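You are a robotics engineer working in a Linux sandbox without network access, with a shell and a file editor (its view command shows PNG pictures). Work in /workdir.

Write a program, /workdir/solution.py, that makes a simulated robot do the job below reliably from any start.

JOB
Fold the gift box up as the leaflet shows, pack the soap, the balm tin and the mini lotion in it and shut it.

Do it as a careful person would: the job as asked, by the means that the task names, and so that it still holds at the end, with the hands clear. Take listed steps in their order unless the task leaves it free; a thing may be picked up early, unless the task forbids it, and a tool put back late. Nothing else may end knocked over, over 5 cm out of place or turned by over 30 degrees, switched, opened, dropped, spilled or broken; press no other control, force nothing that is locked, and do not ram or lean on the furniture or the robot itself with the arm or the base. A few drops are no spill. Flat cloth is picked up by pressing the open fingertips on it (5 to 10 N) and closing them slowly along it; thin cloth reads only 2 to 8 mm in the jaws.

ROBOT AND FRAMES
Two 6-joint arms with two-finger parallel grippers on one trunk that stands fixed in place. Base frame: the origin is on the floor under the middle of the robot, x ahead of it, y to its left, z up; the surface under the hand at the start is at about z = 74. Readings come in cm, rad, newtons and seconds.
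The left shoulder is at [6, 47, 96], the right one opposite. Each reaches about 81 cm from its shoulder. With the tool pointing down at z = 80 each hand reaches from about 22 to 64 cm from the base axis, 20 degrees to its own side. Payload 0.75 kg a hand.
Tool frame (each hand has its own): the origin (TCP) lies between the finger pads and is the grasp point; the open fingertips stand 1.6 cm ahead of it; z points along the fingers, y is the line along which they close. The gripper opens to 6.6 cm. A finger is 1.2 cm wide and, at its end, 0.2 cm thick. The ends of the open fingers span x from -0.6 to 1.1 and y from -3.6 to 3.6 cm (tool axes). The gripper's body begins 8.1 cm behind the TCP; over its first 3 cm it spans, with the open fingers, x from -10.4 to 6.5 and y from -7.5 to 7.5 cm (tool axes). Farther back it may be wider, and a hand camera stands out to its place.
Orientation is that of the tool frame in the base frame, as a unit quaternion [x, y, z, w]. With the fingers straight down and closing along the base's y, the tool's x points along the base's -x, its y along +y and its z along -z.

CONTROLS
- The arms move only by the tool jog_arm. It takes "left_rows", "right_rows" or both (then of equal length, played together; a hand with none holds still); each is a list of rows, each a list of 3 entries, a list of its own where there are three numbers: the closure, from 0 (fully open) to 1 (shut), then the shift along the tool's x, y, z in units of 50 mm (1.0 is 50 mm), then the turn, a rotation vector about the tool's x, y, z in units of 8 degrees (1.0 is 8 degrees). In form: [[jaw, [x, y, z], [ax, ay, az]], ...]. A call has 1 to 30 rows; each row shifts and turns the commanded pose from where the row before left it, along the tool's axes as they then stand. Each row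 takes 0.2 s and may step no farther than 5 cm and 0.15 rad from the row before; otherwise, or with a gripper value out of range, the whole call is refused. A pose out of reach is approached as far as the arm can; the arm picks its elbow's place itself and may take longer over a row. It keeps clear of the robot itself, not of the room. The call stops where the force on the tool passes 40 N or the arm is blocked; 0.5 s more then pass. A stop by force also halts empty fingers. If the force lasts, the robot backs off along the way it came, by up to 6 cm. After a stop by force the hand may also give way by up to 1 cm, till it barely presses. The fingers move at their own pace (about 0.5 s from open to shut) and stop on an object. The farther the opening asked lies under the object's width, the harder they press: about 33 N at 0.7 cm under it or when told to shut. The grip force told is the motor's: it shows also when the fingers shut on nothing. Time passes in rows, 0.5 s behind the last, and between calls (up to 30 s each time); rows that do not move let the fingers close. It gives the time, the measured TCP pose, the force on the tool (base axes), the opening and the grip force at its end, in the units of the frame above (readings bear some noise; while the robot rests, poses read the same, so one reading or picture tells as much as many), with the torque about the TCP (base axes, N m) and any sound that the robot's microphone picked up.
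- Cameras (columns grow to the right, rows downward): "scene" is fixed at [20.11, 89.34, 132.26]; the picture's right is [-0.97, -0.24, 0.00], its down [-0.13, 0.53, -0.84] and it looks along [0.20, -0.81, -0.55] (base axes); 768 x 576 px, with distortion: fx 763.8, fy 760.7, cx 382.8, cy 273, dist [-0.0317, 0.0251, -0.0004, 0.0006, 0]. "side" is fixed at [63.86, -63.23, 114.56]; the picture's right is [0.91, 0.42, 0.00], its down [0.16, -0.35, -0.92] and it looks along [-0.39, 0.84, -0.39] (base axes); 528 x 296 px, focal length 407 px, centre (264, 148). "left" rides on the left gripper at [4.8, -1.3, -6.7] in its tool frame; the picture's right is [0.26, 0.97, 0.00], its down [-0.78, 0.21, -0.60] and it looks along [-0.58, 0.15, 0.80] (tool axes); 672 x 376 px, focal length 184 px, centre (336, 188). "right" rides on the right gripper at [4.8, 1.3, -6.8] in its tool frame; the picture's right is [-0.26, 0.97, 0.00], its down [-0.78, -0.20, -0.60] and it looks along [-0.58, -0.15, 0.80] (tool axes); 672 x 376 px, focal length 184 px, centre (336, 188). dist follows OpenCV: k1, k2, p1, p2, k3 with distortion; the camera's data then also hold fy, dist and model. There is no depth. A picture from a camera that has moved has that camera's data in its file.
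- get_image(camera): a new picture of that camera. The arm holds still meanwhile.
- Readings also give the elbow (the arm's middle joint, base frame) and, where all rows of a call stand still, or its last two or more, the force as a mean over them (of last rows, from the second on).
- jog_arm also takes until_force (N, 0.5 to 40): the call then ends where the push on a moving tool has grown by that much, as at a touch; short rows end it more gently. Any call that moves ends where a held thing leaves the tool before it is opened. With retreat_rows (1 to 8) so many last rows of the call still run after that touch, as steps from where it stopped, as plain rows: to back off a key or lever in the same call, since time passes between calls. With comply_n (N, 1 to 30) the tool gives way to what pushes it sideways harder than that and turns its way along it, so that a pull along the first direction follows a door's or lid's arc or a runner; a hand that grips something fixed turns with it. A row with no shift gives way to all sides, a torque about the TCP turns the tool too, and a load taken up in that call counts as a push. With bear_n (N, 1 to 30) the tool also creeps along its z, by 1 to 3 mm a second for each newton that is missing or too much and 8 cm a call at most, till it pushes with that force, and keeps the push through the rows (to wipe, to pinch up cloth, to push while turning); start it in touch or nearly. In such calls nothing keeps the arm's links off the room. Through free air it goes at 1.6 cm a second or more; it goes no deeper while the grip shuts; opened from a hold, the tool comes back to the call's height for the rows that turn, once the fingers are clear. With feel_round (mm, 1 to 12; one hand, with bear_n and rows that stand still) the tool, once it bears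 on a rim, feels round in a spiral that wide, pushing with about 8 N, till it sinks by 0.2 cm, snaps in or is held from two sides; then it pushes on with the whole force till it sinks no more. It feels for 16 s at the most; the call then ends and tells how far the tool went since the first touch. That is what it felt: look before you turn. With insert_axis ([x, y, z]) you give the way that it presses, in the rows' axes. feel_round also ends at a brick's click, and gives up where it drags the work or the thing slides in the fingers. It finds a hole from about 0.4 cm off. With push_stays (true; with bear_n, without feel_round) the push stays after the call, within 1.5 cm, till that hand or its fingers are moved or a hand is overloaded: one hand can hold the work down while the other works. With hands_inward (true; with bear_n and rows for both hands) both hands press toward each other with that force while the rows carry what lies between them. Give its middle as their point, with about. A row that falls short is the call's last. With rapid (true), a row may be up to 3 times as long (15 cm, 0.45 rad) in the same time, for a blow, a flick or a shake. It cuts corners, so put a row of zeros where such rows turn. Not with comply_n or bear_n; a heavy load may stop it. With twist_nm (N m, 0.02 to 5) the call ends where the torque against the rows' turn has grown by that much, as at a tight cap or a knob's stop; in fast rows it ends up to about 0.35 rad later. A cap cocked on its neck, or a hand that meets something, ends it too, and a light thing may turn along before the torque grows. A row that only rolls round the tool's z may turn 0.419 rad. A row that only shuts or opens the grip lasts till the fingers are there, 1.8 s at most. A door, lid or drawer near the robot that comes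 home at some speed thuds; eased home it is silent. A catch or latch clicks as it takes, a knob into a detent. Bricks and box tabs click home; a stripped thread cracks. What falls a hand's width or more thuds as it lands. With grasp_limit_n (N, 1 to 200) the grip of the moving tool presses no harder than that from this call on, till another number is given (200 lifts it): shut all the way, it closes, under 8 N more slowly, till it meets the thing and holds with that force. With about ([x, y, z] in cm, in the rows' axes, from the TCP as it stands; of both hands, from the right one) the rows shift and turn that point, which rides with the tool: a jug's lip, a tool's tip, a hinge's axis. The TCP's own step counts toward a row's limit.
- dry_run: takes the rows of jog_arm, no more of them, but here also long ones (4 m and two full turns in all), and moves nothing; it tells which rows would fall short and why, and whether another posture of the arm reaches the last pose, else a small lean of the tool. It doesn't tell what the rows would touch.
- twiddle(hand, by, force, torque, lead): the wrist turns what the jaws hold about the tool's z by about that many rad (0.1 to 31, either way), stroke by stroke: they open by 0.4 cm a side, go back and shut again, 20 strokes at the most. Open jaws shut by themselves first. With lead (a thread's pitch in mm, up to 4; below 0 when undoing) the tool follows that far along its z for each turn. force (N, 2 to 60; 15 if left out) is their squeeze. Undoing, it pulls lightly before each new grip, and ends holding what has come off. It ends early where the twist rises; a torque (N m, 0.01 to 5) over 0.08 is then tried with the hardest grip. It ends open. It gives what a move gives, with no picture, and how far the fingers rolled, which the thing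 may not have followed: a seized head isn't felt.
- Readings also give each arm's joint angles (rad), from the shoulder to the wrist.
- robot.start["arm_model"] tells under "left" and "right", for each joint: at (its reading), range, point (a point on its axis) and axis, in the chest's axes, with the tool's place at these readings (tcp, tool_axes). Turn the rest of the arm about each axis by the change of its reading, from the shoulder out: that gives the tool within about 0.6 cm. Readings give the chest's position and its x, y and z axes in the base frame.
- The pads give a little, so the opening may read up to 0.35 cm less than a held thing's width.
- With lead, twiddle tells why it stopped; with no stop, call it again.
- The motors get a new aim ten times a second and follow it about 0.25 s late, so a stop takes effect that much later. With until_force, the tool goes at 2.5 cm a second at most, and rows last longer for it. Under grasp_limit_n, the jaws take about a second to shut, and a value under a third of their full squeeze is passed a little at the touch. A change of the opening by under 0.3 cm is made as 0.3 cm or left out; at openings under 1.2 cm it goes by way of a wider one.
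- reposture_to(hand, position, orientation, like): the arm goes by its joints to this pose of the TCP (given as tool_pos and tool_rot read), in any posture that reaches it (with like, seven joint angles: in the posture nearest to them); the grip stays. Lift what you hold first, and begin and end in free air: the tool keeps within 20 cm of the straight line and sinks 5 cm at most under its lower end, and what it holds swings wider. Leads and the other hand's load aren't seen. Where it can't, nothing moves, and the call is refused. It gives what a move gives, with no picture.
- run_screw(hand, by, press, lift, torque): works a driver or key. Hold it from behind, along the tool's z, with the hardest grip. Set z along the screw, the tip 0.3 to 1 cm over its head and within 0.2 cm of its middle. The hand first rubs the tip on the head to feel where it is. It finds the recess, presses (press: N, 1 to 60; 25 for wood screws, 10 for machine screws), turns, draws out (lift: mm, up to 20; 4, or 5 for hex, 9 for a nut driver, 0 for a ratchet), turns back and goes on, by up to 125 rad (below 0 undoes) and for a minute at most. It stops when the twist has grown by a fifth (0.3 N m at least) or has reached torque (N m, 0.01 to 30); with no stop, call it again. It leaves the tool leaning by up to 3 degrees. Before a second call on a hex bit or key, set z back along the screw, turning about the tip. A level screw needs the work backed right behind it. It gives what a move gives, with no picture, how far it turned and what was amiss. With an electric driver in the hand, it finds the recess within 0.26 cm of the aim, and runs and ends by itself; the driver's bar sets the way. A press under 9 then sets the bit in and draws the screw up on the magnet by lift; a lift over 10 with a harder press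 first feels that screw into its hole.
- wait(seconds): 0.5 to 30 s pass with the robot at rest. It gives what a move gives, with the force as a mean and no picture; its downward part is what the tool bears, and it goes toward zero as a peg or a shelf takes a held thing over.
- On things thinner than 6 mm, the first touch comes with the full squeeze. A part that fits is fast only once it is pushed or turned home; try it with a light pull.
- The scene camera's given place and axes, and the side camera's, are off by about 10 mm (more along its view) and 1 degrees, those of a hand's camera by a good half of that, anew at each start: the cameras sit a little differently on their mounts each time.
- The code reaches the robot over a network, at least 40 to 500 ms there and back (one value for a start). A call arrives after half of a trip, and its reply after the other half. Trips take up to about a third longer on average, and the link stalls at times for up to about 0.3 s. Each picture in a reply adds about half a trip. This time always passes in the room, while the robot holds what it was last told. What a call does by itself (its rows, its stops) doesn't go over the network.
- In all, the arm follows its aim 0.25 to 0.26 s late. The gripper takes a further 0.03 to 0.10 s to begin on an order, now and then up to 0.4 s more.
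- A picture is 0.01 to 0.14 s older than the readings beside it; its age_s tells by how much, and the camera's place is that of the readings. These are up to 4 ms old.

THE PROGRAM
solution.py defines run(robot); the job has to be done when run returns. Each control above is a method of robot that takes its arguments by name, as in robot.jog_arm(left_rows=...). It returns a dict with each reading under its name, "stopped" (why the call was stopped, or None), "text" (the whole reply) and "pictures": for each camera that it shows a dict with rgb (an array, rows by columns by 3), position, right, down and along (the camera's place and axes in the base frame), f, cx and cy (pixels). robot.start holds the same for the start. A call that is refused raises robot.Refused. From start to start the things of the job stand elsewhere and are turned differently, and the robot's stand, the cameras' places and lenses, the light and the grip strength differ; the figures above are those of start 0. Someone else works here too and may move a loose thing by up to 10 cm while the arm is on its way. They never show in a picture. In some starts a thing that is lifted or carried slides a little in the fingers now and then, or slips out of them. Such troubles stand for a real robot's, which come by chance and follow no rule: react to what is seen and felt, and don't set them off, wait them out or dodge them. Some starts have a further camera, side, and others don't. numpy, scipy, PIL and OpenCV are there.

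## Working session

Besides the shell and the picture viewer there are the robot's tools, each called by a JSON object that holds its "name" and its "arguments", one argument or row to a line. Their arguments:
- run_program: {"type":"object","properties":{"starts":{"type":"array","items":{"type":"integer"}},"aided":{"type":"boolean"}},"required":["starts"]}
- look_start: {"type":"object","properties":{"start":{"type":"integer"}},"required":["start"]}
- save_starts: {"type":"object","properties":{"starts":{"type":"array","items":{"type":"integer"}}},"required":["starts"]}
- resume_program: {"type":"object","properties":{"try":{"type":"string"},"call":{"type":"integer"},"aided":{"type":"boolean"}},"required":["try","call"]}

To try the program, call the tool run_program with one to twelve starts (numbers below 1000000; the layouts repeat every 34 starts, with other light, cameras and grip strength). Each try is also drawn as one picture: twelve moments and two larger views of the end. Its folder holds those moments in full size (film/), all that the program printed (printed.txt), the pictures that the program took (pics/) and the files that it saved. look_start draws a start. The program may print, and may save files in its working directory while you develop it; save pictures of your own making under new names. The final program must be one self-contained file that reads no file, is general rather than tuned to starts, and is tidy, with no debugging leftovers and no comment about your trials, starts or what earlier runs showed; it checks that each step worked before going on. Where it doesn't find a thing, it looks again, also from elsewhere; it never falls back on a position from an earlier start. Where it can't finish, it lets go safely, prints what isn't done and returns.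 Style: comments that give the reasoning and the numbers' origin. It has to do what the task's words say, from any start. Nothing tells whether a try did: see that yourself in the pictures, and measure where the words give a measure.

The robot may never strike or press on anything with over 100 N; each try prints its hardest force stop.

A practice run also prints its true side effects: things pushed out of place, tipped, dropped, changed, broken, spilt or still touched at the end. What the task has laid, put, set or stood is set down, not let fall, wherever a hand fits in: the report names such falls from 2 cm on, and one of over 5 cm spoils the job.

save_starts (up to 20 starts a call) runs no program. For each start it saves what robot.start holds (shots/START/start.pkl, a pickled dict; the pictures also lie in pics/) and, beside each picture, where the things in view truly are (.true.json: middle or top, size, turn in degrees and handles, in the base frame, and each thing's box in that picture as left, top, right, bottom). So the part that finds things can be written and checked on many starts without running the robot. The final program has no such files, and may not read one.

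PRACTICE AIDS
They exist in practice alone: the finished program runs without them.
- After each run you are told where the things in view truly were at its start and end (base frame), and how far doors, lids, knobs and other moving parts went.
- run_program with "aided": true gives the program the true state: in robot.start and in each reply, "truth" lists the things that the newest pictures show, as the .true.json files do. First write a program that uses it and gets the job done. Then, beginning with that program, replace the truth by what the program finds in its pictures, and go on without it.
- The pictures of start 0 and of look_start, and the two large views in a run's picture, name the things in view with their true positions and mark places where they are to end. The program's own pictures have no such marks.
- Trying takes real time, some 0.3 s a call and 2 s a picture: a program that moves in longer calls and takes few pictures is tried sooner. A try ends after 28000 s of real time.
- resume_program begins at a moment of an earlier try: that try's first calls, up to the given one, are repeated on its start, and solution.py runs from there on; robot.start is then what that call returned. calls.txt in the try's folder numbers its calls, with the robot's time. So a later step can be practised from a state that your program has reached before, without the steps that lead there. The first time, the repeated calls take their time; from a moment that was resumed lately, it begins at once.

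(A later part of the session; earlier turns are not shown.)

```bash
cd /workdir; ls; ls dev; wc -l dev/*.py
```

```text
dev
pics
runs
shots
solution.py
start0
L
a4.py
a5.py
a6.py
a7.py
a8.py
cal1.py
cal2.py
camfit.py
e1.py
e10.py
e11.py
e12.py
e13.py
e14.py
e15.py
e16.py
e17.py
e18.py
e19.py
e2.py
e20.py
e21.py
e22.py
e23.py
e24.py
e25.py
e26.py
e27.py
e3.py
e4.py
e5.py
e6.py
e7.py
e8.py
e9.py
geom.py
geom2.py
grid.py
kin.py
leaf.py
lg
lib0.py
lib1.py
lib2.py
lib3.py
maps.py
mini.py
mk.sh
mk2.sh
mock.py
opt.py
p2.py
p3.py
p4.py
p5.py
p6.py
p7.py
prim.py
sim.py
t
vis.py
run32: rest 85 seen after 143 max; run33: dwell does NOT raise set (checking why)
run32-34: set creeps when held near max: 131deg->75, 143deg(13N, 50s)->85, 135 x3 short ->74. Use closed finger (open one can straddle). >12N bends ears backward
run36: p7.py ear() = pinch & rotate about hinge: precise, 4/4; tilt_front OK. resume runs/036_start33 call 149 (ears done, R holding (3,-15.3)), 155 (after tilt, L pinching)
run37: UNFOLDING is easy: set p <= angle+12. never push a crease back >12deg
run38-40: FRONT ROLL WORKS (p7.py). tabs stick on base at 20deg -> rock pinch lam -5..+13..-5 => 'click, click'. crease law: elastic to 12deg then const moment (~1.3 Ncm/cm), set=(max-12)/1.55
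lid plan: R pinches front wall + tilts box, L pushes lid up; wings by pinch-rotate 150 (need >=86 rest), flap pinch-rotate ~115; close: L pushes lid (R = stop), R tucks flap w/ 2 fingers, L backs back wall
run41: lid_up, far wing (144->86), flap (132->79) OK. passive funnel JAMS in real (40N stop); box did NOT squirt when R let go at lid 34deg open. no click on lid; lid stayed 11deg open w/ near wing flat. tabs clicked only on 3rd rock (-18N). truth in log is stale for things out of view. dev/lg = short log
    16 dev/a4.py
    21 dev/a5.py
    14 dev/a6.py
    19 dev/a7.py
    14 dev/a8.py
    15 dev/cal1.py
    22 dev/cal2.py
    34 dev/camfit.py
    18 dev/e1.py
     9 dev/e10.py
     4 dev/e11.py
    17 dev/e12.py
     8 dev/e13.py
    12 dev/e14.py
     9 dev/e15.py
     8 dev/e16.py
    20 dev/e17.py
    10 dev/e18.py
     8 dev/e19.py
    18 dev/e2.py
     4 dev/e20.py
     4 dev/e21.py
    15 dev/e22.py
     7 dev/e23.py
     7 dev/e24.py
     5 dev/e25.py
     7 dev/e26.py
     4 dev/e27.py
    15 dev/e3.py
    18 dev/e4.py
    28 dev/e5.py
    20 dev/e6.py
    19 dev/e7.py
    25 dev/e8.py
     8 dev/e9.py
    40 dev/geom.py
    31 dev/geom2.py
    15 dev/grid.py
    27 dev/kin.py
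    26 dev/leaf.py
    62 dev/lib0.py
    82 dev/lib1.py
   123 dev/lib2.py
   153 dev/lib3.py
    20 dev/maps.py
    53 dev/mini.py
    68 dev/mock.py
    27 dev/opt.py
    87 dev/p2.py
    87 dev/p3.py
    54 dev/p4.py
    69 dev/p5.py
    97 dev/p6.py
   150 dev/p7.py
    60 dev/prim.py
   139 dev/sim.py
   162 dev/vis.py
  2114 total
```

```bash
cd /workdir; cat dev/p7.py
```

```text
def wall_arc(b,A,o,u):
    """moves on a circle about the hinge through o: angle, radius, push toward the hinge, push round it"""
    def arc(a,r,fr,fn,**k): b.to(A,o+u*r*cosd(a)+EZ*(r*sind(a)+.14*(1-cosd(a))),F=u*(-fr*cosd(a)-fn*sind(a))+EZ*(-fr*sind(a)+fn*cosd(a)),**k)
    return arc
class Job(Bot):
    def drag(s,x,y,yaw,F=7):
        pts={s.L:V(0,12,.27),s.R:min([V(-11,-9,.27),V(-6,-14.5,.27)],key=lambda q:np.linalg.norm(s.c+s.B@q-SH['right']))}
        for A,q in pts.items():
            R=s.toward(A,q); s.over(A,q+EZ*.8,R,corner(R),1)
        for A,q in pts.items(): s.to(A,q,F=(0,0,-F))
        s.go('press')
        c0,y0=s.c.copy(),s.W.yaw; c1=V(x,y,TABLE); n=int(max(np.linalg.norm(c1-c0),abs(yaw-y0)/5))+1
        for i in range(1,n+1):
            s.c=c0+(c1-c0)*i/n; s.B=rz(y0+(yaw-y0)*i/n)
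            for A,q in pts.items(): s.to(A,q,s.toward(A,q),F=(0,0,-F),n=1)
        s.go('drag')
        for A,q in pts.items(): s.to(A,q+EZ*2)
        s.up(s.L,10); s.go('off'); s.W.moved(2,8,c1,yaw); s.see('left',(30,20,12,8,5,3,2))
    def check(s,cam,cm=.5,deg=2,**folds):
        s.W.moved(cm,deg); sweeps=[]
        for n,(a,spread,*span) in folds.items():
            n=n.replace('_',' '); s.W.fold(n,a,spread)
            if span: sweeps.append((n,np.arange(span[0],span[1]+1,spread)))
        return s.see(cam,(14,9,6,4,3,2),sweeps)
    def butt(s,A,R,o,u,L,F,w=6.6):
        q=o+u*(L+.45); s.over(A,q+EZ*.7,R,corner(R,u,w),1-w/6.6,z=2.5 if np.linalg.norm(s.at(A)-q)<8 else 9)
        s.to(A,q-EZ*.15,F=-EZ*2); s.go()
        for extra in(1.2,.8,.8):
            gap=(s.now(A)-o)@u-L
            if gap<-.03 and extra<1: break
            q=s.at(A); q[2]=max(q[2],s.now(A)[2]-.05)
            s.to(A,q,F=-u*F-EZ*3,jaw=1-max(1.5,A.w-2*max(gap,0)-extra)/6.6,n=4); s.go(); A.P=corner(R,u,A.w); s.show([A],'butt')
        A.rebase(); h=s.now(A)-u*L
        return h,wall_arc(s,A,h,u)
    def brace(s,A,F):
        s.to(A,s.at(A),F=V(F[0],F[1],(A.force)[2]),n=3)
    def nudge(s,A,R,o,u,L,top,F=11,fn=1.2,w=6.6):
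        h,arc=s.butt(A,R,o,u,L,5,w); rise=0; other=s.L if A is s.R else s.R; s.brace(other,u*F*.5); arc(0,L,F*.7,-3,n=1)
        while rise<L*math.radians(top)-.01:
            rise=min(rise+.1+.4*min(rise,.8),L*math.radians(top)); arc(math.degrees(rise/L),L,F*min(1,.7+rise*.3),min(fn*(1+rise/3),rise*10-2),n=1)
        s.go('lift'); held=np.linalg.norm(s.now(A)-h)>L-.8; rest=max(3,.55*top-4)
        s.brace(other,(0,0)); arc(rest,L,F*.4,0,n=4); arc(rest,L+.9,0,0,jaw=1-w/6.6,P=corner(R,u,w),n=3); s.go('free')
        return held
    def side(s,name,R,y1,y2):
        sg=1 if name=='far_side' else -1; L=4.76; need=lambda a:.355*(.45*a+14); A=s.L; u=EX*sg; top=24
        for i in range(8):
            held=s.nudge(A,R,V(sg*8.65,y1,0),u,L,top); s.check('left',**{name:(4,3)})
            if not held: top=max(14,top-5); continue
            if top<17: top+=10; continue
            arc=wall_arc(s,A,V(sg*8.65,y2,0),u)
            arc(0,L+.9,0,0); s.go(); arc(0,L-.5,2,0)
            for a,r in((10,4.3),(20,4.1),(30,3.9),(40,3.7),(55,3.6),(68,3.6)): arc(a,r,3*(a<35),need(a)/4.5)
            s.go('scoop'); s.check('left',**{name:(65,8,0,80)})
            if s.W.angle(name.replace('_',' '))>45: break
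            s.up(A,7); arc(45,9,0,0)
        s.press(name,R,y2)
    def dwell(s,t): s.last=s.r.wait(seconds=t); s.calls+=1; s.upd(s.last); s.show([],'dwell')
    def press(s,name,R,y,F=10.5,t=25):
        sg=1 if name=='far_side' else -1; need=lambda a:.355*(.45*a+14); A=s.L; u=EX*sg; arc=wall_arc(s,A,V(sg*8.65,y,0),u)
        arc(80,3.8,0,need(80)/4,jaw=1,P=corner(R,u,0),n=4)
        for a in range(92,141,12): arc(a,3.9,0,need(a)/3.8)
        arc(142,3.9,0,F); s.go('over'); s.dwell(t)
        for a in(135,122,110,*range(103,65,-6)): arc(a,4,0,max(0,(a-85)/10),n=1)
        arc(62,6.4,0,0); s.up(A,9); s.go('rest'); s.check('left',**{name:(82,8),name[:-4]+'front_ear':(-4,5),name[:-4]+'back_ear':(-4,5)})
    def ear(s,sg,e,top=150,t=4,th=82):
        A=s.L; n=V(sg*cosd(th),0,sind(th)); o=V(sg*8.65,e*6.57,.135)+n*2.7
        def pose(a):
            d=e*EY*cosd(a)+V(-sg*sind(th),0,cosd(th))*sind(a); return o+d*4.5,frame(-n*cosd(11)+d*sind(11),sg*d)
        q,R=pose(-3); s.over(A,q+n*3.3,R,TIP,.4); s.to(A,q); s.go(learn=True); s.to(A,q,jaw=1,n=3); s.go('grip')
        for a in np.linspace(0,top,22): s.to(A,*pose(a),n=1)
        s.go('turn'); s.dwell(t)
        for a in np.linspace(top,88,10)[1:]: s.to(A,*pose(a),n=1)
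        s.go('back'); q,R=pose(88); s.to(A,q,jaw=.65,n=3); s.to(A,q+n*3.5); s.up(A,9); s.go('rest')
    def grip_wall(s,q,R):
        A=s.L; s.over(A,q+EX*np.sign(q[0])*.3,R,TIP,.4); s.to(A,q,jaw=1,n=4); s.go('grip')
    def tilt_front(s,top=74):
        A=s.L; R=rot(EY,-4)@lean(0,36,x=-EY); o=V(0,-6.9,.135); q=V(-8.77,0,1.9); s.grip_wall(q,R)
        def swing(a): Q=rot(EX,a); s.to(A,o+Q@(q-o),Q@R,n=1)
        for a in np.linspace(0,top,12)[1:]: swing(a)
        s.go('tilt'); s.dwell(6)
        for a in np.linspace(top,36,7)[1:]: swing(a)
        s.go('half'); x=s.at(s.R)[0]; s.up(s.R,3); s.to(s.R,(x,-18,11)); s.go('flap')
        for a in np.linspace(36,0,7)[1:]: swing(a)
        s.go('down')
    def carry(s,A,x,y,yaw):
        q=s.at(A); R=s.B.T@A.goal[1]; s.c=V(x,y,TABLE); s.B=rz(yaw); s.to(A,q,R,step=1.5); s.go('carry'); s.W.moved(1,3,s.c,yaw)
        s.to(A,q,jaw=.5,n=3); s.to(A,q+R[:,2]*-5); s.up(A,9); s.go('free')
    ROLL=((-14.3,3.6,46,0,1.2,.1),(-10.7,6,46,0,2.4,1.1),(-8,7.6,45,2.2,3.5,.7),(-5.9,8,33,3.6,3,-2),(-4.7,6.6,22,4.4,1.2,-5.6),(-4.3,4.9,13,4.8,.4,-7.7),(-4,3.5,5,4.4,-2.8,-7.2),(-4.4,1.8,0,3.6,-6.1,-4.5))
    def roll(s):
        A=s.R
        def key(y,z,lam,w,fy=0,fz=0):
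            R=rot(EX,lam)@rot(EY,-np.interp(lam,(10,45),(27,10)))@frame(-EZ,-EX)
            return dict(q=(0,y,z),R=R,P=V(.25,np.sign(R[1,1])*w/2,1.6),F=(0,fy,fz),jaw=1-w/6.6)
        k=key(-18,3.6,46,0); s.over(A,(0,-18.5,7),k['R'],k['P'],k['jaw']); s.to(A,**k); s.go(learn=True)
        for i,k in enumerate(s.ROLL): s.to(A,**key(*k),n=5); s.go(f'K{i+1}')
        s.to(A,**key(-5,1.7,-5,2.4,-6,-2),n=5); s.to(A,(0,-6.1,1.7),P=TIP,jaw=1,n=4); s.go('K10'); clicks=0
        for lam,fz in((5,0),(-5,-12),(13,0),(-5,-12),(13,0),(-6,-18)):
            k=key(-6.56+max(0,A.w-.95)/2,1.8,lam,0); s.to(A,k['q'],k['R'],TIP,F=EZ*fz,n=5); s.go(f'lam{lam}'); clicks+=s.last['text'].count('click')
            if clicks>=2: break
        s.to(A,s.at(A),key(0,0,3,0)['R'],n=3); s.go('level')
    def lid_up(s,tilt=20):
        A=s.R; q=s.at(A); R=s.B.T@A.goal[1]; o=V(0,-7.03,0); back=V(0,6.9,.135); L=s.L; H=lean(0,45,x=EY)
        def pose(t,b,r=19,**k):
            Q=rot(EX,t); s.to(A,o+Q@(q-o),Q@R,**k); return o+Q@(back+rot(EX,b)@V(0,r,-.14)-o)
        s.up(L,9); L.travel(s.c+s.B@V(0,30,14),s.B@H,TIP,1); s.go(learn=True)
        s.to(L,(0,32,8)); pose(tilt,0); s.go('tilted'); s.to(L,(0,25,8)); s.go('under')
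        for t,b in((tilt,5),(tilt,15),(tilt,25),(15,40),(8,57),(0,75),(0,87),(0,99)): s.to(L,pose(t,b,n=3),n=3,F=rot(EX,t+b)@EZ)
        s.go('up'); s.dwell(8)
        for b in range(90,39,-10): s.to(L,pose(0,b,n=2),n=2)
        s.to(L,(0,26,16)); s.to(L,(0,26,24)); s.go('rest')
    def lid(s,more=0):
        b,a=s.W.angle('back wall')+more,s.W.angle('lid'); Q=rot(EX,a+b); return V(0,6.9,.135)+rot(EX,b)@EY*4.81,Q@EY,Q@EZ
    def regrip(s,x=-4,g=36):
        A=s.R; R=rot(EY,-g)@frame(-EZ,-EX); s.to(A,s.at(A),jaw=.65,n=3); s.to(A,(x+1,-6.56,3),R); s.to(A,(x,-6.56,2.7)); s.go(learn=True); s.to(A,s.at(A),jaw=1,n=4); s.go('regrip')
    def slide(s,A,x,y,yaw):
        q=s.at(A); R=s.B.T@A.goal[1]; s.c=V(x,y,TABLE); s.B=rz(yaw); s.to(A,q,R,step=1.5); s.go('carry'); s.W.moved(1,3,s.c,yaw)
    def bend(s,pose,top,rest,t,z=21):
        A=s.L; q,R=pose(0); s.over(A,q-R[:,2]*4.5,R,TIP,.4,z=z); s.to(A,q); s.go(learn=True); s.to(A,q,jaw=1,n=3); s.go('grip')
        for a in np.linspace(0,top,24): s.to(A,*pose(a),n=1)
        s.go('turn'); s.dwell(t)
        for a in np.linspace(top,rest,10)[1:]: s.to(A,*pose(a),n=1)
        q,R=pose(rest); s.to(A,q,jaw=.65,n=3); s.to(A,q-R[:,2]*5); s.up(A,z); s.go('rest')
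    def wing(s,sg,top=150,t=20,k=35,blk=1):
        H,u,n=s.lid(); o=H+u*9.2+sg*EX*8.17
        def pose(a): d=sg*EX*cosd(a)+n*sind(a); return o+d*2.6,frame(-u*cosd(k)-d*sind(k),-blk*d)
        s.bend(pose,top,88,t)
    def flap(s,top=110,t=2,blk=1,k=5,x=2):
        b=s.W.angle('back wall')
        def pose(a):
            H,u,n=s.lid(np.interp(a,(60,top),(0,min(0,148-top-b)))); d=u*cosd(a)+n*sind(a); return H+u*12.79+EX*x+d*1.6,frame(-d*cosd(k)+EX*sind(k),-blk*EX)
        s.bend(pose,top,.6*top,t)
    def let_go(s,A):
        q=s.at(A); R=s.B.T@A.goal[1]; s.to(A,q,jaw=.6,n=3); s.to(A,q+R[:,2]*-5); s.up(A,9); s.go('free')
    def shut(s,x=0):
        A,R=s.L,s.R; b0=s.W.angle('back wall'); f0=s.W.angle('flap')
        def on_lid(a,r,gap=0): return V(x,6.9,.135)+rot(EX,min(a,87))@EY*4.81+rot(EX,a)@V(0,r,-.14-gap)
        def push(a,gap=0,r=None,fy=0,**k):
            r=r or np.interp(a,(50,145),(11.5,5.3)); q=on_lid(a,r,gap); lam=np.interp(a,(50,90,150,168),(52,44,44,38)); Q=rot(EX,-lam)@frame(-EZ,-EX)
            return dict(q=q,R=Q,P=V(.25,-np.sign(Q[1,1])*3.5,1.6),jaw=0,F=rot(EX,a)@EZ*np.interp(a,(b0,90),(0,20))/r+EY*fy,**k)
        k=push(b0,2.5,16); s.over(A,k['q'],k['R'],k['P'],0,z=21); s.to(A,**push(b0,2)); s.go('behind',learn=True)
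        Q=lean(-10,-45,x=-EY); s.over(R,(x,-6.55,5.8),Q,corner(Q),1); s.to(R,(x,-6.55,4.95),F=(0,0,-18)); s.go('hold')
        for a in np.linspace(b0,144,13): s.to(A,**push(a,n=2)); s.to(R,s.at(R),F=(0,np.interp(a,(b0,90,120,144),(1,5,5,1)),-18),n=2)
        s.go('over'); s.to(R,s.at(R)); s.to(R,(x,-10,7),n=3); s.go('clear'); s.to(A,**push(155,n=5)); s.to(R,(x,-11,11)); s.go('lower',learn=True)
        def on_flap(a,f,r,gap=0,F=0,**k): G=rot(EX,a+f); return dict(q=on_lid(a,12.79,-.14)+G@V(0,r,-.14-gap),R=Q,P=V(.25-.6*np.interp(a+f,(215,235),(0,1)),0,1.6),F=G@EZ*F,**k)
        s.to(R,**on_flap(155,f0,2.8,1.2)); s.go('front',learn=True)
        for f in np.linspace(f0,106,6): F=(f-f0)/(106-f0)*5; s.to(R,**on_flap(155,f,2.7,F=F,n=2)); s.to(A,**push(155,fy=-F*.7,n=2))
        s.go('tuck')
        for a,r in((159,2.4),(163,1.9),(166,1.4)): s.to(R,**on_flap(a,104,r,F=6,n=3)); s.to(A,**push(a,fy=-4,n=3))
        s.go('in'); s.to(R,(x,-8,8)); s.to(A,**push(166,n=3)); s.to(R,(x,-7.5,10)); s.to(R,on_lid(166,11.3,1.2),P=corner(Q)); s.go('free')
        s.to(R,on_lid(166,11.3)); s.go(); s.to(R,on_lid(180,11.5),F=(0,0,-10),n=8); s.to(A,s.at(A)+V(0,1,1.5),n=4); s.go('shut'); s.dwell(5); s.up(R,12); s.up(A,14); s.go('off')
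```

```bash
cd /workdir; cat dev/lib3.py
```

```text
import numpy as np, cv2, pickle, math
from scipy.spatial.transform import Rotation as Rot
np.set_printoptions(precision=2, suppress=True, linewidth=200)
V=lambda *a:np.array(a,float)
def unit(v):
    v=np.asarray(v,float); return v/np.linalg.norm(v)
def frame(z,x):
    z=unit(z); x=np.asarray(x,float); x=unit(x-z*(x@z)); return np.column_stack([x,np.cross(z,x),z])
def framey(z,y):
    z=unit(z); y=np.asarray(y,float); y=unit(y-z*(y@z)); return np.column_stack([np.cross(y,z),y,z])
def rz(deg): return Rz(math.radians(deg))
def rot(ax,deg): return cv2.Rodrigues(unit(ax)*math.radians(deg))[0]
cosd=lambda a:math.cos(math.radians(a)); sind=lambda a:math.sin(math.radians(a))
EX,EY,EZ=np.eye(3)
_log=open('log.txt','w')
def log(*a): print(*a,file=_log,flush=True)
#KIN
#VIS
HALF=V(.0028,.013,.007,.0045,.003,.0055)
STIFF=V(88,250,220,50,80,15)
TIP=V(.25,0,1.6)
class Stuck(Exception): pass
def sag(q): return V(0,-.023-.028*(math.sin(q[1]+A1)-.6),-.0065,0,-.003,0)
def lean(lx,ly,x=None,y=None):
    z=-unit(V(math.tan(math.radians(lx)),math.tan(math.radians(ly)),1))
    return frame(z,x) if x is not None else framey(z,y)
def corner(R,side=None,w=6.6):
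    x=.25+.6*np.clip(-R[2,0]*5,-1,1)
    return V(x,0 if side is None else np.sign(R[:,1]@side)*w/2,1.6)
class Arm:
    def __init__(s,h,rd,world):
        s.h=h; s.world=world; s.read(rd); s.bias=np.zeros(6); s.sync(); s.qc=s.q+sag(s.q); s.jaw=max(0,min(1,1-s.w/6.6)); s.rows=[]; s.P=TIP
    def errors(s): i=World.AT[s.h]; return s.world.x[i:i+6],s.world.x[i+6:i+9]
    def pose(s,q): dq,dp=s.errors(); p,R=fk(s.h,q+dq); return p+dp,R
    @property
    def goal(s): return s.pose(s.qd)
    @property
    def here(s): return s.pose(s.q)
    def sync(s): s.qd=s.q.copy(); s.qc=s.q.copy(); s.play=np.zeros(6); s.force=np.zeros(3)
    def rebase(s): s.qd=s.q.copy()
    def read(s,rd): s.q=joints(s.h,rd); s.w=rd[s.h+'_gripper_width']; s.F=V(*rd[s.h+'_contact_force'])
    def solve(s,p,R):
        dq,dp=s.errors(); q=ik(s.h,p-dp,R)
        if q is None: raise Stuck(f'the {s.h} hand cannot reach {p}')
        return q-dq
    def aim(s,q):
        s.play=np.clip(s.play+(q-s.qd)/0.002,-1,1); s.qd=q; p,R,J=fk(s.h,q,True)
        qc=q+sag(q)+s.bias+HALF*s.play+J.T@np.r_[s.force/100,np.cross(R@s.P/100,s.force)]/STIFF
        p0,Ra=fk(s.h,s.qc); p1,Rb=fk(s.h,qc); s.qc=qc; w=Rot.from_matrix(Ra.T@Rb).as_rotvec()
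        n=int(max(np.linalg.norm(p1-p0)/4.9,np.linalg.norm(w)/.148))+1
        for i in range(n): s.rows.append([float(s.jaw),((Ra@turn(w*i/n)).T@(p1-p0)/5/n).tolist(),(w/n/math.radians(8)).tolist()])
    def line(s,tip,R,P,jaw=None,force=(0,0,0),step=2.5,n=None):
        p0,Ra=s.goal; t0=p0+Ra@P; s.P=P; f0=s.force; f1=np.asarray(force,float); j0=s.jaw; j1=j0 if jaw is None else jaw
        w=Rot.from_matrix(Ra.T@R).as_rotvec()
        n=n or max(1,int(math.ceil(max(np.linalg.norm(tip-t0)/step,np.linalg.norm(w)/.13,np.linalg.norm(f1-f0)/5))))
        for i in range(1,n+1):
            u=i/n; Ri=Ra@turn(w*u); s.force=f0+(f1-f0)*u; s.jaw=j0+(j1-j0)*u
            s.aim(s.solve(t0+(tip-t0)*u-Ri@P,Ri))
    def travel(s,tip,R,P,jaw=None):
        """by the joints, so that the wrist never winds up; the tip is kept on the straight line's height"""
        qa,qb=s.qd,s.solve(tip-R@P,R); p,Ra=s.goal; ta=p+Ra@P; s.P=P; s.force=np.zeros(3); s.jaw=s.jaw if jaw is None else jaw
        n=int(max(np.linalg.norm(tip-ta)/4,np.abs(qb-qa).max()/.14))+1
        for i in range(1,n+1):
            q=qa+(qb-qa)*i/n; p,Ri=s.pose(q); dz=ta[2]+(tip[2]-ta[2])*i/n-(p+Ri@P)[2]
            if dz>0: q[1]-=dz/np.linalg.norm((p-SH[s.h])[:2])
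            s.aim(q)
    def learn(s):
        if np.linalg.norm(s.here[0]-s.goal[0])<3: s.bias+=(s.qd-s.q)*np.where(np.abs(s.play)>.9,1,.5)
SHORT=lambda n:'gw' if n=='far wing' else ''.join(w[0] for w in n.split())
class Bot:
    def __init__(s,robot):
        s.r=robot; s.last=robot.start if 'left_joint angles' in robot.start else {**robot.wait(seconds=.5),**robot.start}; s.W=World(s.last); s.L,s.R=[Arm(h,s.last,s.W) for h in ('left','right')]; s.T={}; s.upd(s.last); s.calls=0; s.adopt(); s.t0=None
    def upd(s,r):
        for t in s.T.values(): t['old']=1
        for t in r.get('truth',[]) or []: s.T[t['name'].replace('gift box ','').replace('right','far').replace('left','near').replace('lid wing','wing').replace('tuck ','').replace('lid flap','flap')]=t
    def adopt(s): s.c,s.B=s.W.c,rz(s.W.yaw)
    def ang(s): return ' '.join(f"{SHORT(n)}={t['now']:.0f}{'?'*t.get('old',0)}" for n,t in sorted(s.T.items()) if 'now' in t and abs(t['now'])>2.5)
    def to(s,A,q,R=None,P=None,F=(0,0,0),**k):
        """queue a straight move of tool point P to q; all in the box frame"""
        A.line(s.c+s.B@np.asarray(q,float),A.goal[1] if R is None else s.B@R,A.P if P is None else P,force=s.B@np.asarray(F,float),**k)
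    def at(s,A,P=None): p,R=A.goal; return (p+R@(A.P if P is None else P)-s.c)@s.B
    def now(s,A,P=None): p,R=A.here; return (p+R@(A.P if P is None else P)-s.c)@s.B
    def go(s,tag=None,learn=False,**kw):
        arms=[A for A in (s.L,s.R) if A.rows]
        if not arms: return
        n=max(len(A.rows) for A in arms)
        rows={A.h+'_rows':A.rows+[[A.jaw,[0,0,0],[0,0,0]]]*(n-len(A.rows)) for A in arms}
        for A in arms: A.rows=[]
        for i in range(0,n,30):
            s.last=s.r.jog_arm(**{k:r[i:i+30] for k,r in rows.items()},**kw); s.calls+=1
            odd=s.last['stopped'] or 'out of reach' in s.last['text']
            if odd: break
        s.upd(s.last)
        for A in (s.L,s.R): A.read(s.last)
        if tag is not None or odd: s.show(arms,tag)
        for A in (s.L,s.R):
            if s.last['stopped'] and (A in arms or 'force' in s.last['stopped']) or A.h+' hand out of reach' in s.last['text']:
                A.sync()
                if 'left the tool' in s.last['text']: A.qc+=sag(A.q)+A.bias
            elif learn and not odd and A in arms: A.learn()
        return not odd
    def truth(s):
        if 'gift box' not in s.T: return ''
        b=s.T['gift box']; e=V(*b['centre'][:2],b['yaw'])-V(*s.c[:2],math.degrees(math.atan2(s.B[1,0],s.B[0,0])))
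        if s.t0 is not None: e-=s.t0
        return ','.join(f'{x:.1f}' for x in e)+(f" T{b['tilt']}" if b['tilt'] else '')+' '+s.ang()
    def show(s,arms,tag):
        f=lambda v,d=1:','.join(f'{x:.{d}f}' for x in v); out=f"#{s.calls} {tag}"
        for a in arms: out+=f" {a.h[0]} {f(s.now(a))} e {f(s.now(a)-s.at(a))} F {f(a.F@s.B,0)}"+(f" w{a.w:.1f}" if .2<a.w<6.4 else '')
        snd=[l for l in s.last['text'].split('\n') if l and not l.startswith(('t:','left_','right_','chest','left joints','right joints','stops so'))]
        log(out,'|',s.truth(),str(snd)[:400] if snd else '')
    def see(s,name,reaches=(14,9,6,4,3,2),sweeps=()):
        r=s.r.get_image(camera=name); s.calls+=1; s.upd(r); W=s.W; cam=W.view(name,r)
        for a in sweeps: W.sweep(cam,*a)
        n=W.fit(cam,reaches); s.adopt()
        if not W.tuning or not n: log(f"#{s.calls} see {name} n{n} {W.share:.2f}",' '.join(f'{SHORT(h)}={W.angle(h):.0f}' for h in HINGES if abs(W.angle(h))>2.5),'|',s.truth())
        pickle.dump((W.x,W.P,W.mount,W.tuning,[(A.bias,A.qd,A.qc,A.play,A.force,A.jaw,A.P) for A in(s.L,s.R)],s.t0,s.T),open(f'w{s.calls}.pkl','wb'))
        return n
    def up(s,A,z=9):
        q=s.at(A,TIP)
        if A.force.any(): s.to(A,q,P=TIP); s.to(A,q+EZ*.4,n=2)
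        s.to(A,(q[0],q[1],max(z,q[2])),P=TIP)
    def over(s,A,q,R,P,jaw,z=9):
        s.up(A,z); a=s.at(A,TIP)
        if A is s.L and a[0]*q[0]<-9 and min(a[1],q[1])<4: A.travel(s.c+s.B@V(0,6,z),s.B@R,P,jaw)
        A.travel(s.c+s.B@V(q[0],q[1],max(z,q[2]+1.5)),s.B@R,P,jaw); s.to(A,(q[0],q[1],q[2]+1.5)); s.go(learn=True)
        s.to(A,q); s.go(learn=True)
    def toward(s,A,q,deg=None):
        d=SH[A.h]-s.c-s.B@V(*q); d[2]=0; D=np.linalg.norm(d); d=unit(d)@s.B
        deg=np.interp(D,[50,58,65,70,75],[0,15,28,40,50]) if deg is None else deg
        return frame(-EZ*cosd(deg)-d*sind(deg),d)
    def hold(s,A,x,y,R,F=16):
        s.over(A,(x,y,1.1),R,corner(R),1); s.to(A,(x,y,.27),F=(0,0,-F)); s.go('hold')
    def park(s,A,z=12):
        s.up(A,z); A.travel(V(32,40 if A is s.L else -22,98),frame([0,0,-1],[-1,0,0]),TIP); s.go(learn=True)
    def survey(s):
        W=s.W; wide=(50,36,24,16,10,6,4,3,2)
        if not W.find_blank(W.view('scene',s.last)): raise Stuck('no blank')
        for h in('left','right'): W.fit(W.view(h,s.last),wide)
        s.adopt(); s.park(s.R)
        for A,poses in((s.L,[(40,20,90,0,0,180),(44,16,82,10,25,270),(32,14,84,-7,36,270),(34,20,81,0,30,180),(38,30,84,0,20,90),(48,18,84,-15,-10,20),(42,32,82,15,-10,90),(48,24,82,-20,0,180)]),
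                       (s.R,[(36,0,90,0,-15,180),(40,8,82,-25,-30,200),(38,10,82,-15,-42,270),(42,6,86,-5,-40,270),(30,4,81,12,-25,270),(36,6,84,-15,-25,100),(40,4,84,-30,-10,180),(32,8,82,0,-35,180)])):
            for i,(x,y,z,lx,ly,hd) in enumerate(poses):
                A.travel(V(x,y,z),lean(lx,ly,x=rz(hd)@EX),TIP,0); s.go(learn=True); s.see(A.h,wide if i<3 else wide[3:])
            s.park(A)
        s.see('scene'); W.tuning=False
        if 'gift box' in s.T: b=s.T['gift box']; s.t0=V(*b['centre'][:2],0)-V(*s.c[:2],0)
        log('cal',np.degrees(W.x[:6]).round(1),W.x[6:12],np.degrees(W.x[15:21]).round(1),W.x[21:27],s.t0)
    def restore(s,path):
        W=s.W; W.x,W.P,W.mount,W.tuning,arms,s.t0,T=pickle.load(open(path,'rb')); s.T={**T,**s.T}; s.adopt(); s.calls=int(path.split('/w')[-1][:-4])
        for A,a in zip((s.L,s.R),arms): A.bias,A.qd,A.qc,A.play,A.force,A.jaw,A.P=a
def snap(b,name,cam):
    r=b.r.get_image(camera=cam); b.calls+=1; b.upd(r); cv2.imwrite(name+'.png',r['pictures'][cam]['rgb'][...,::-1])
```

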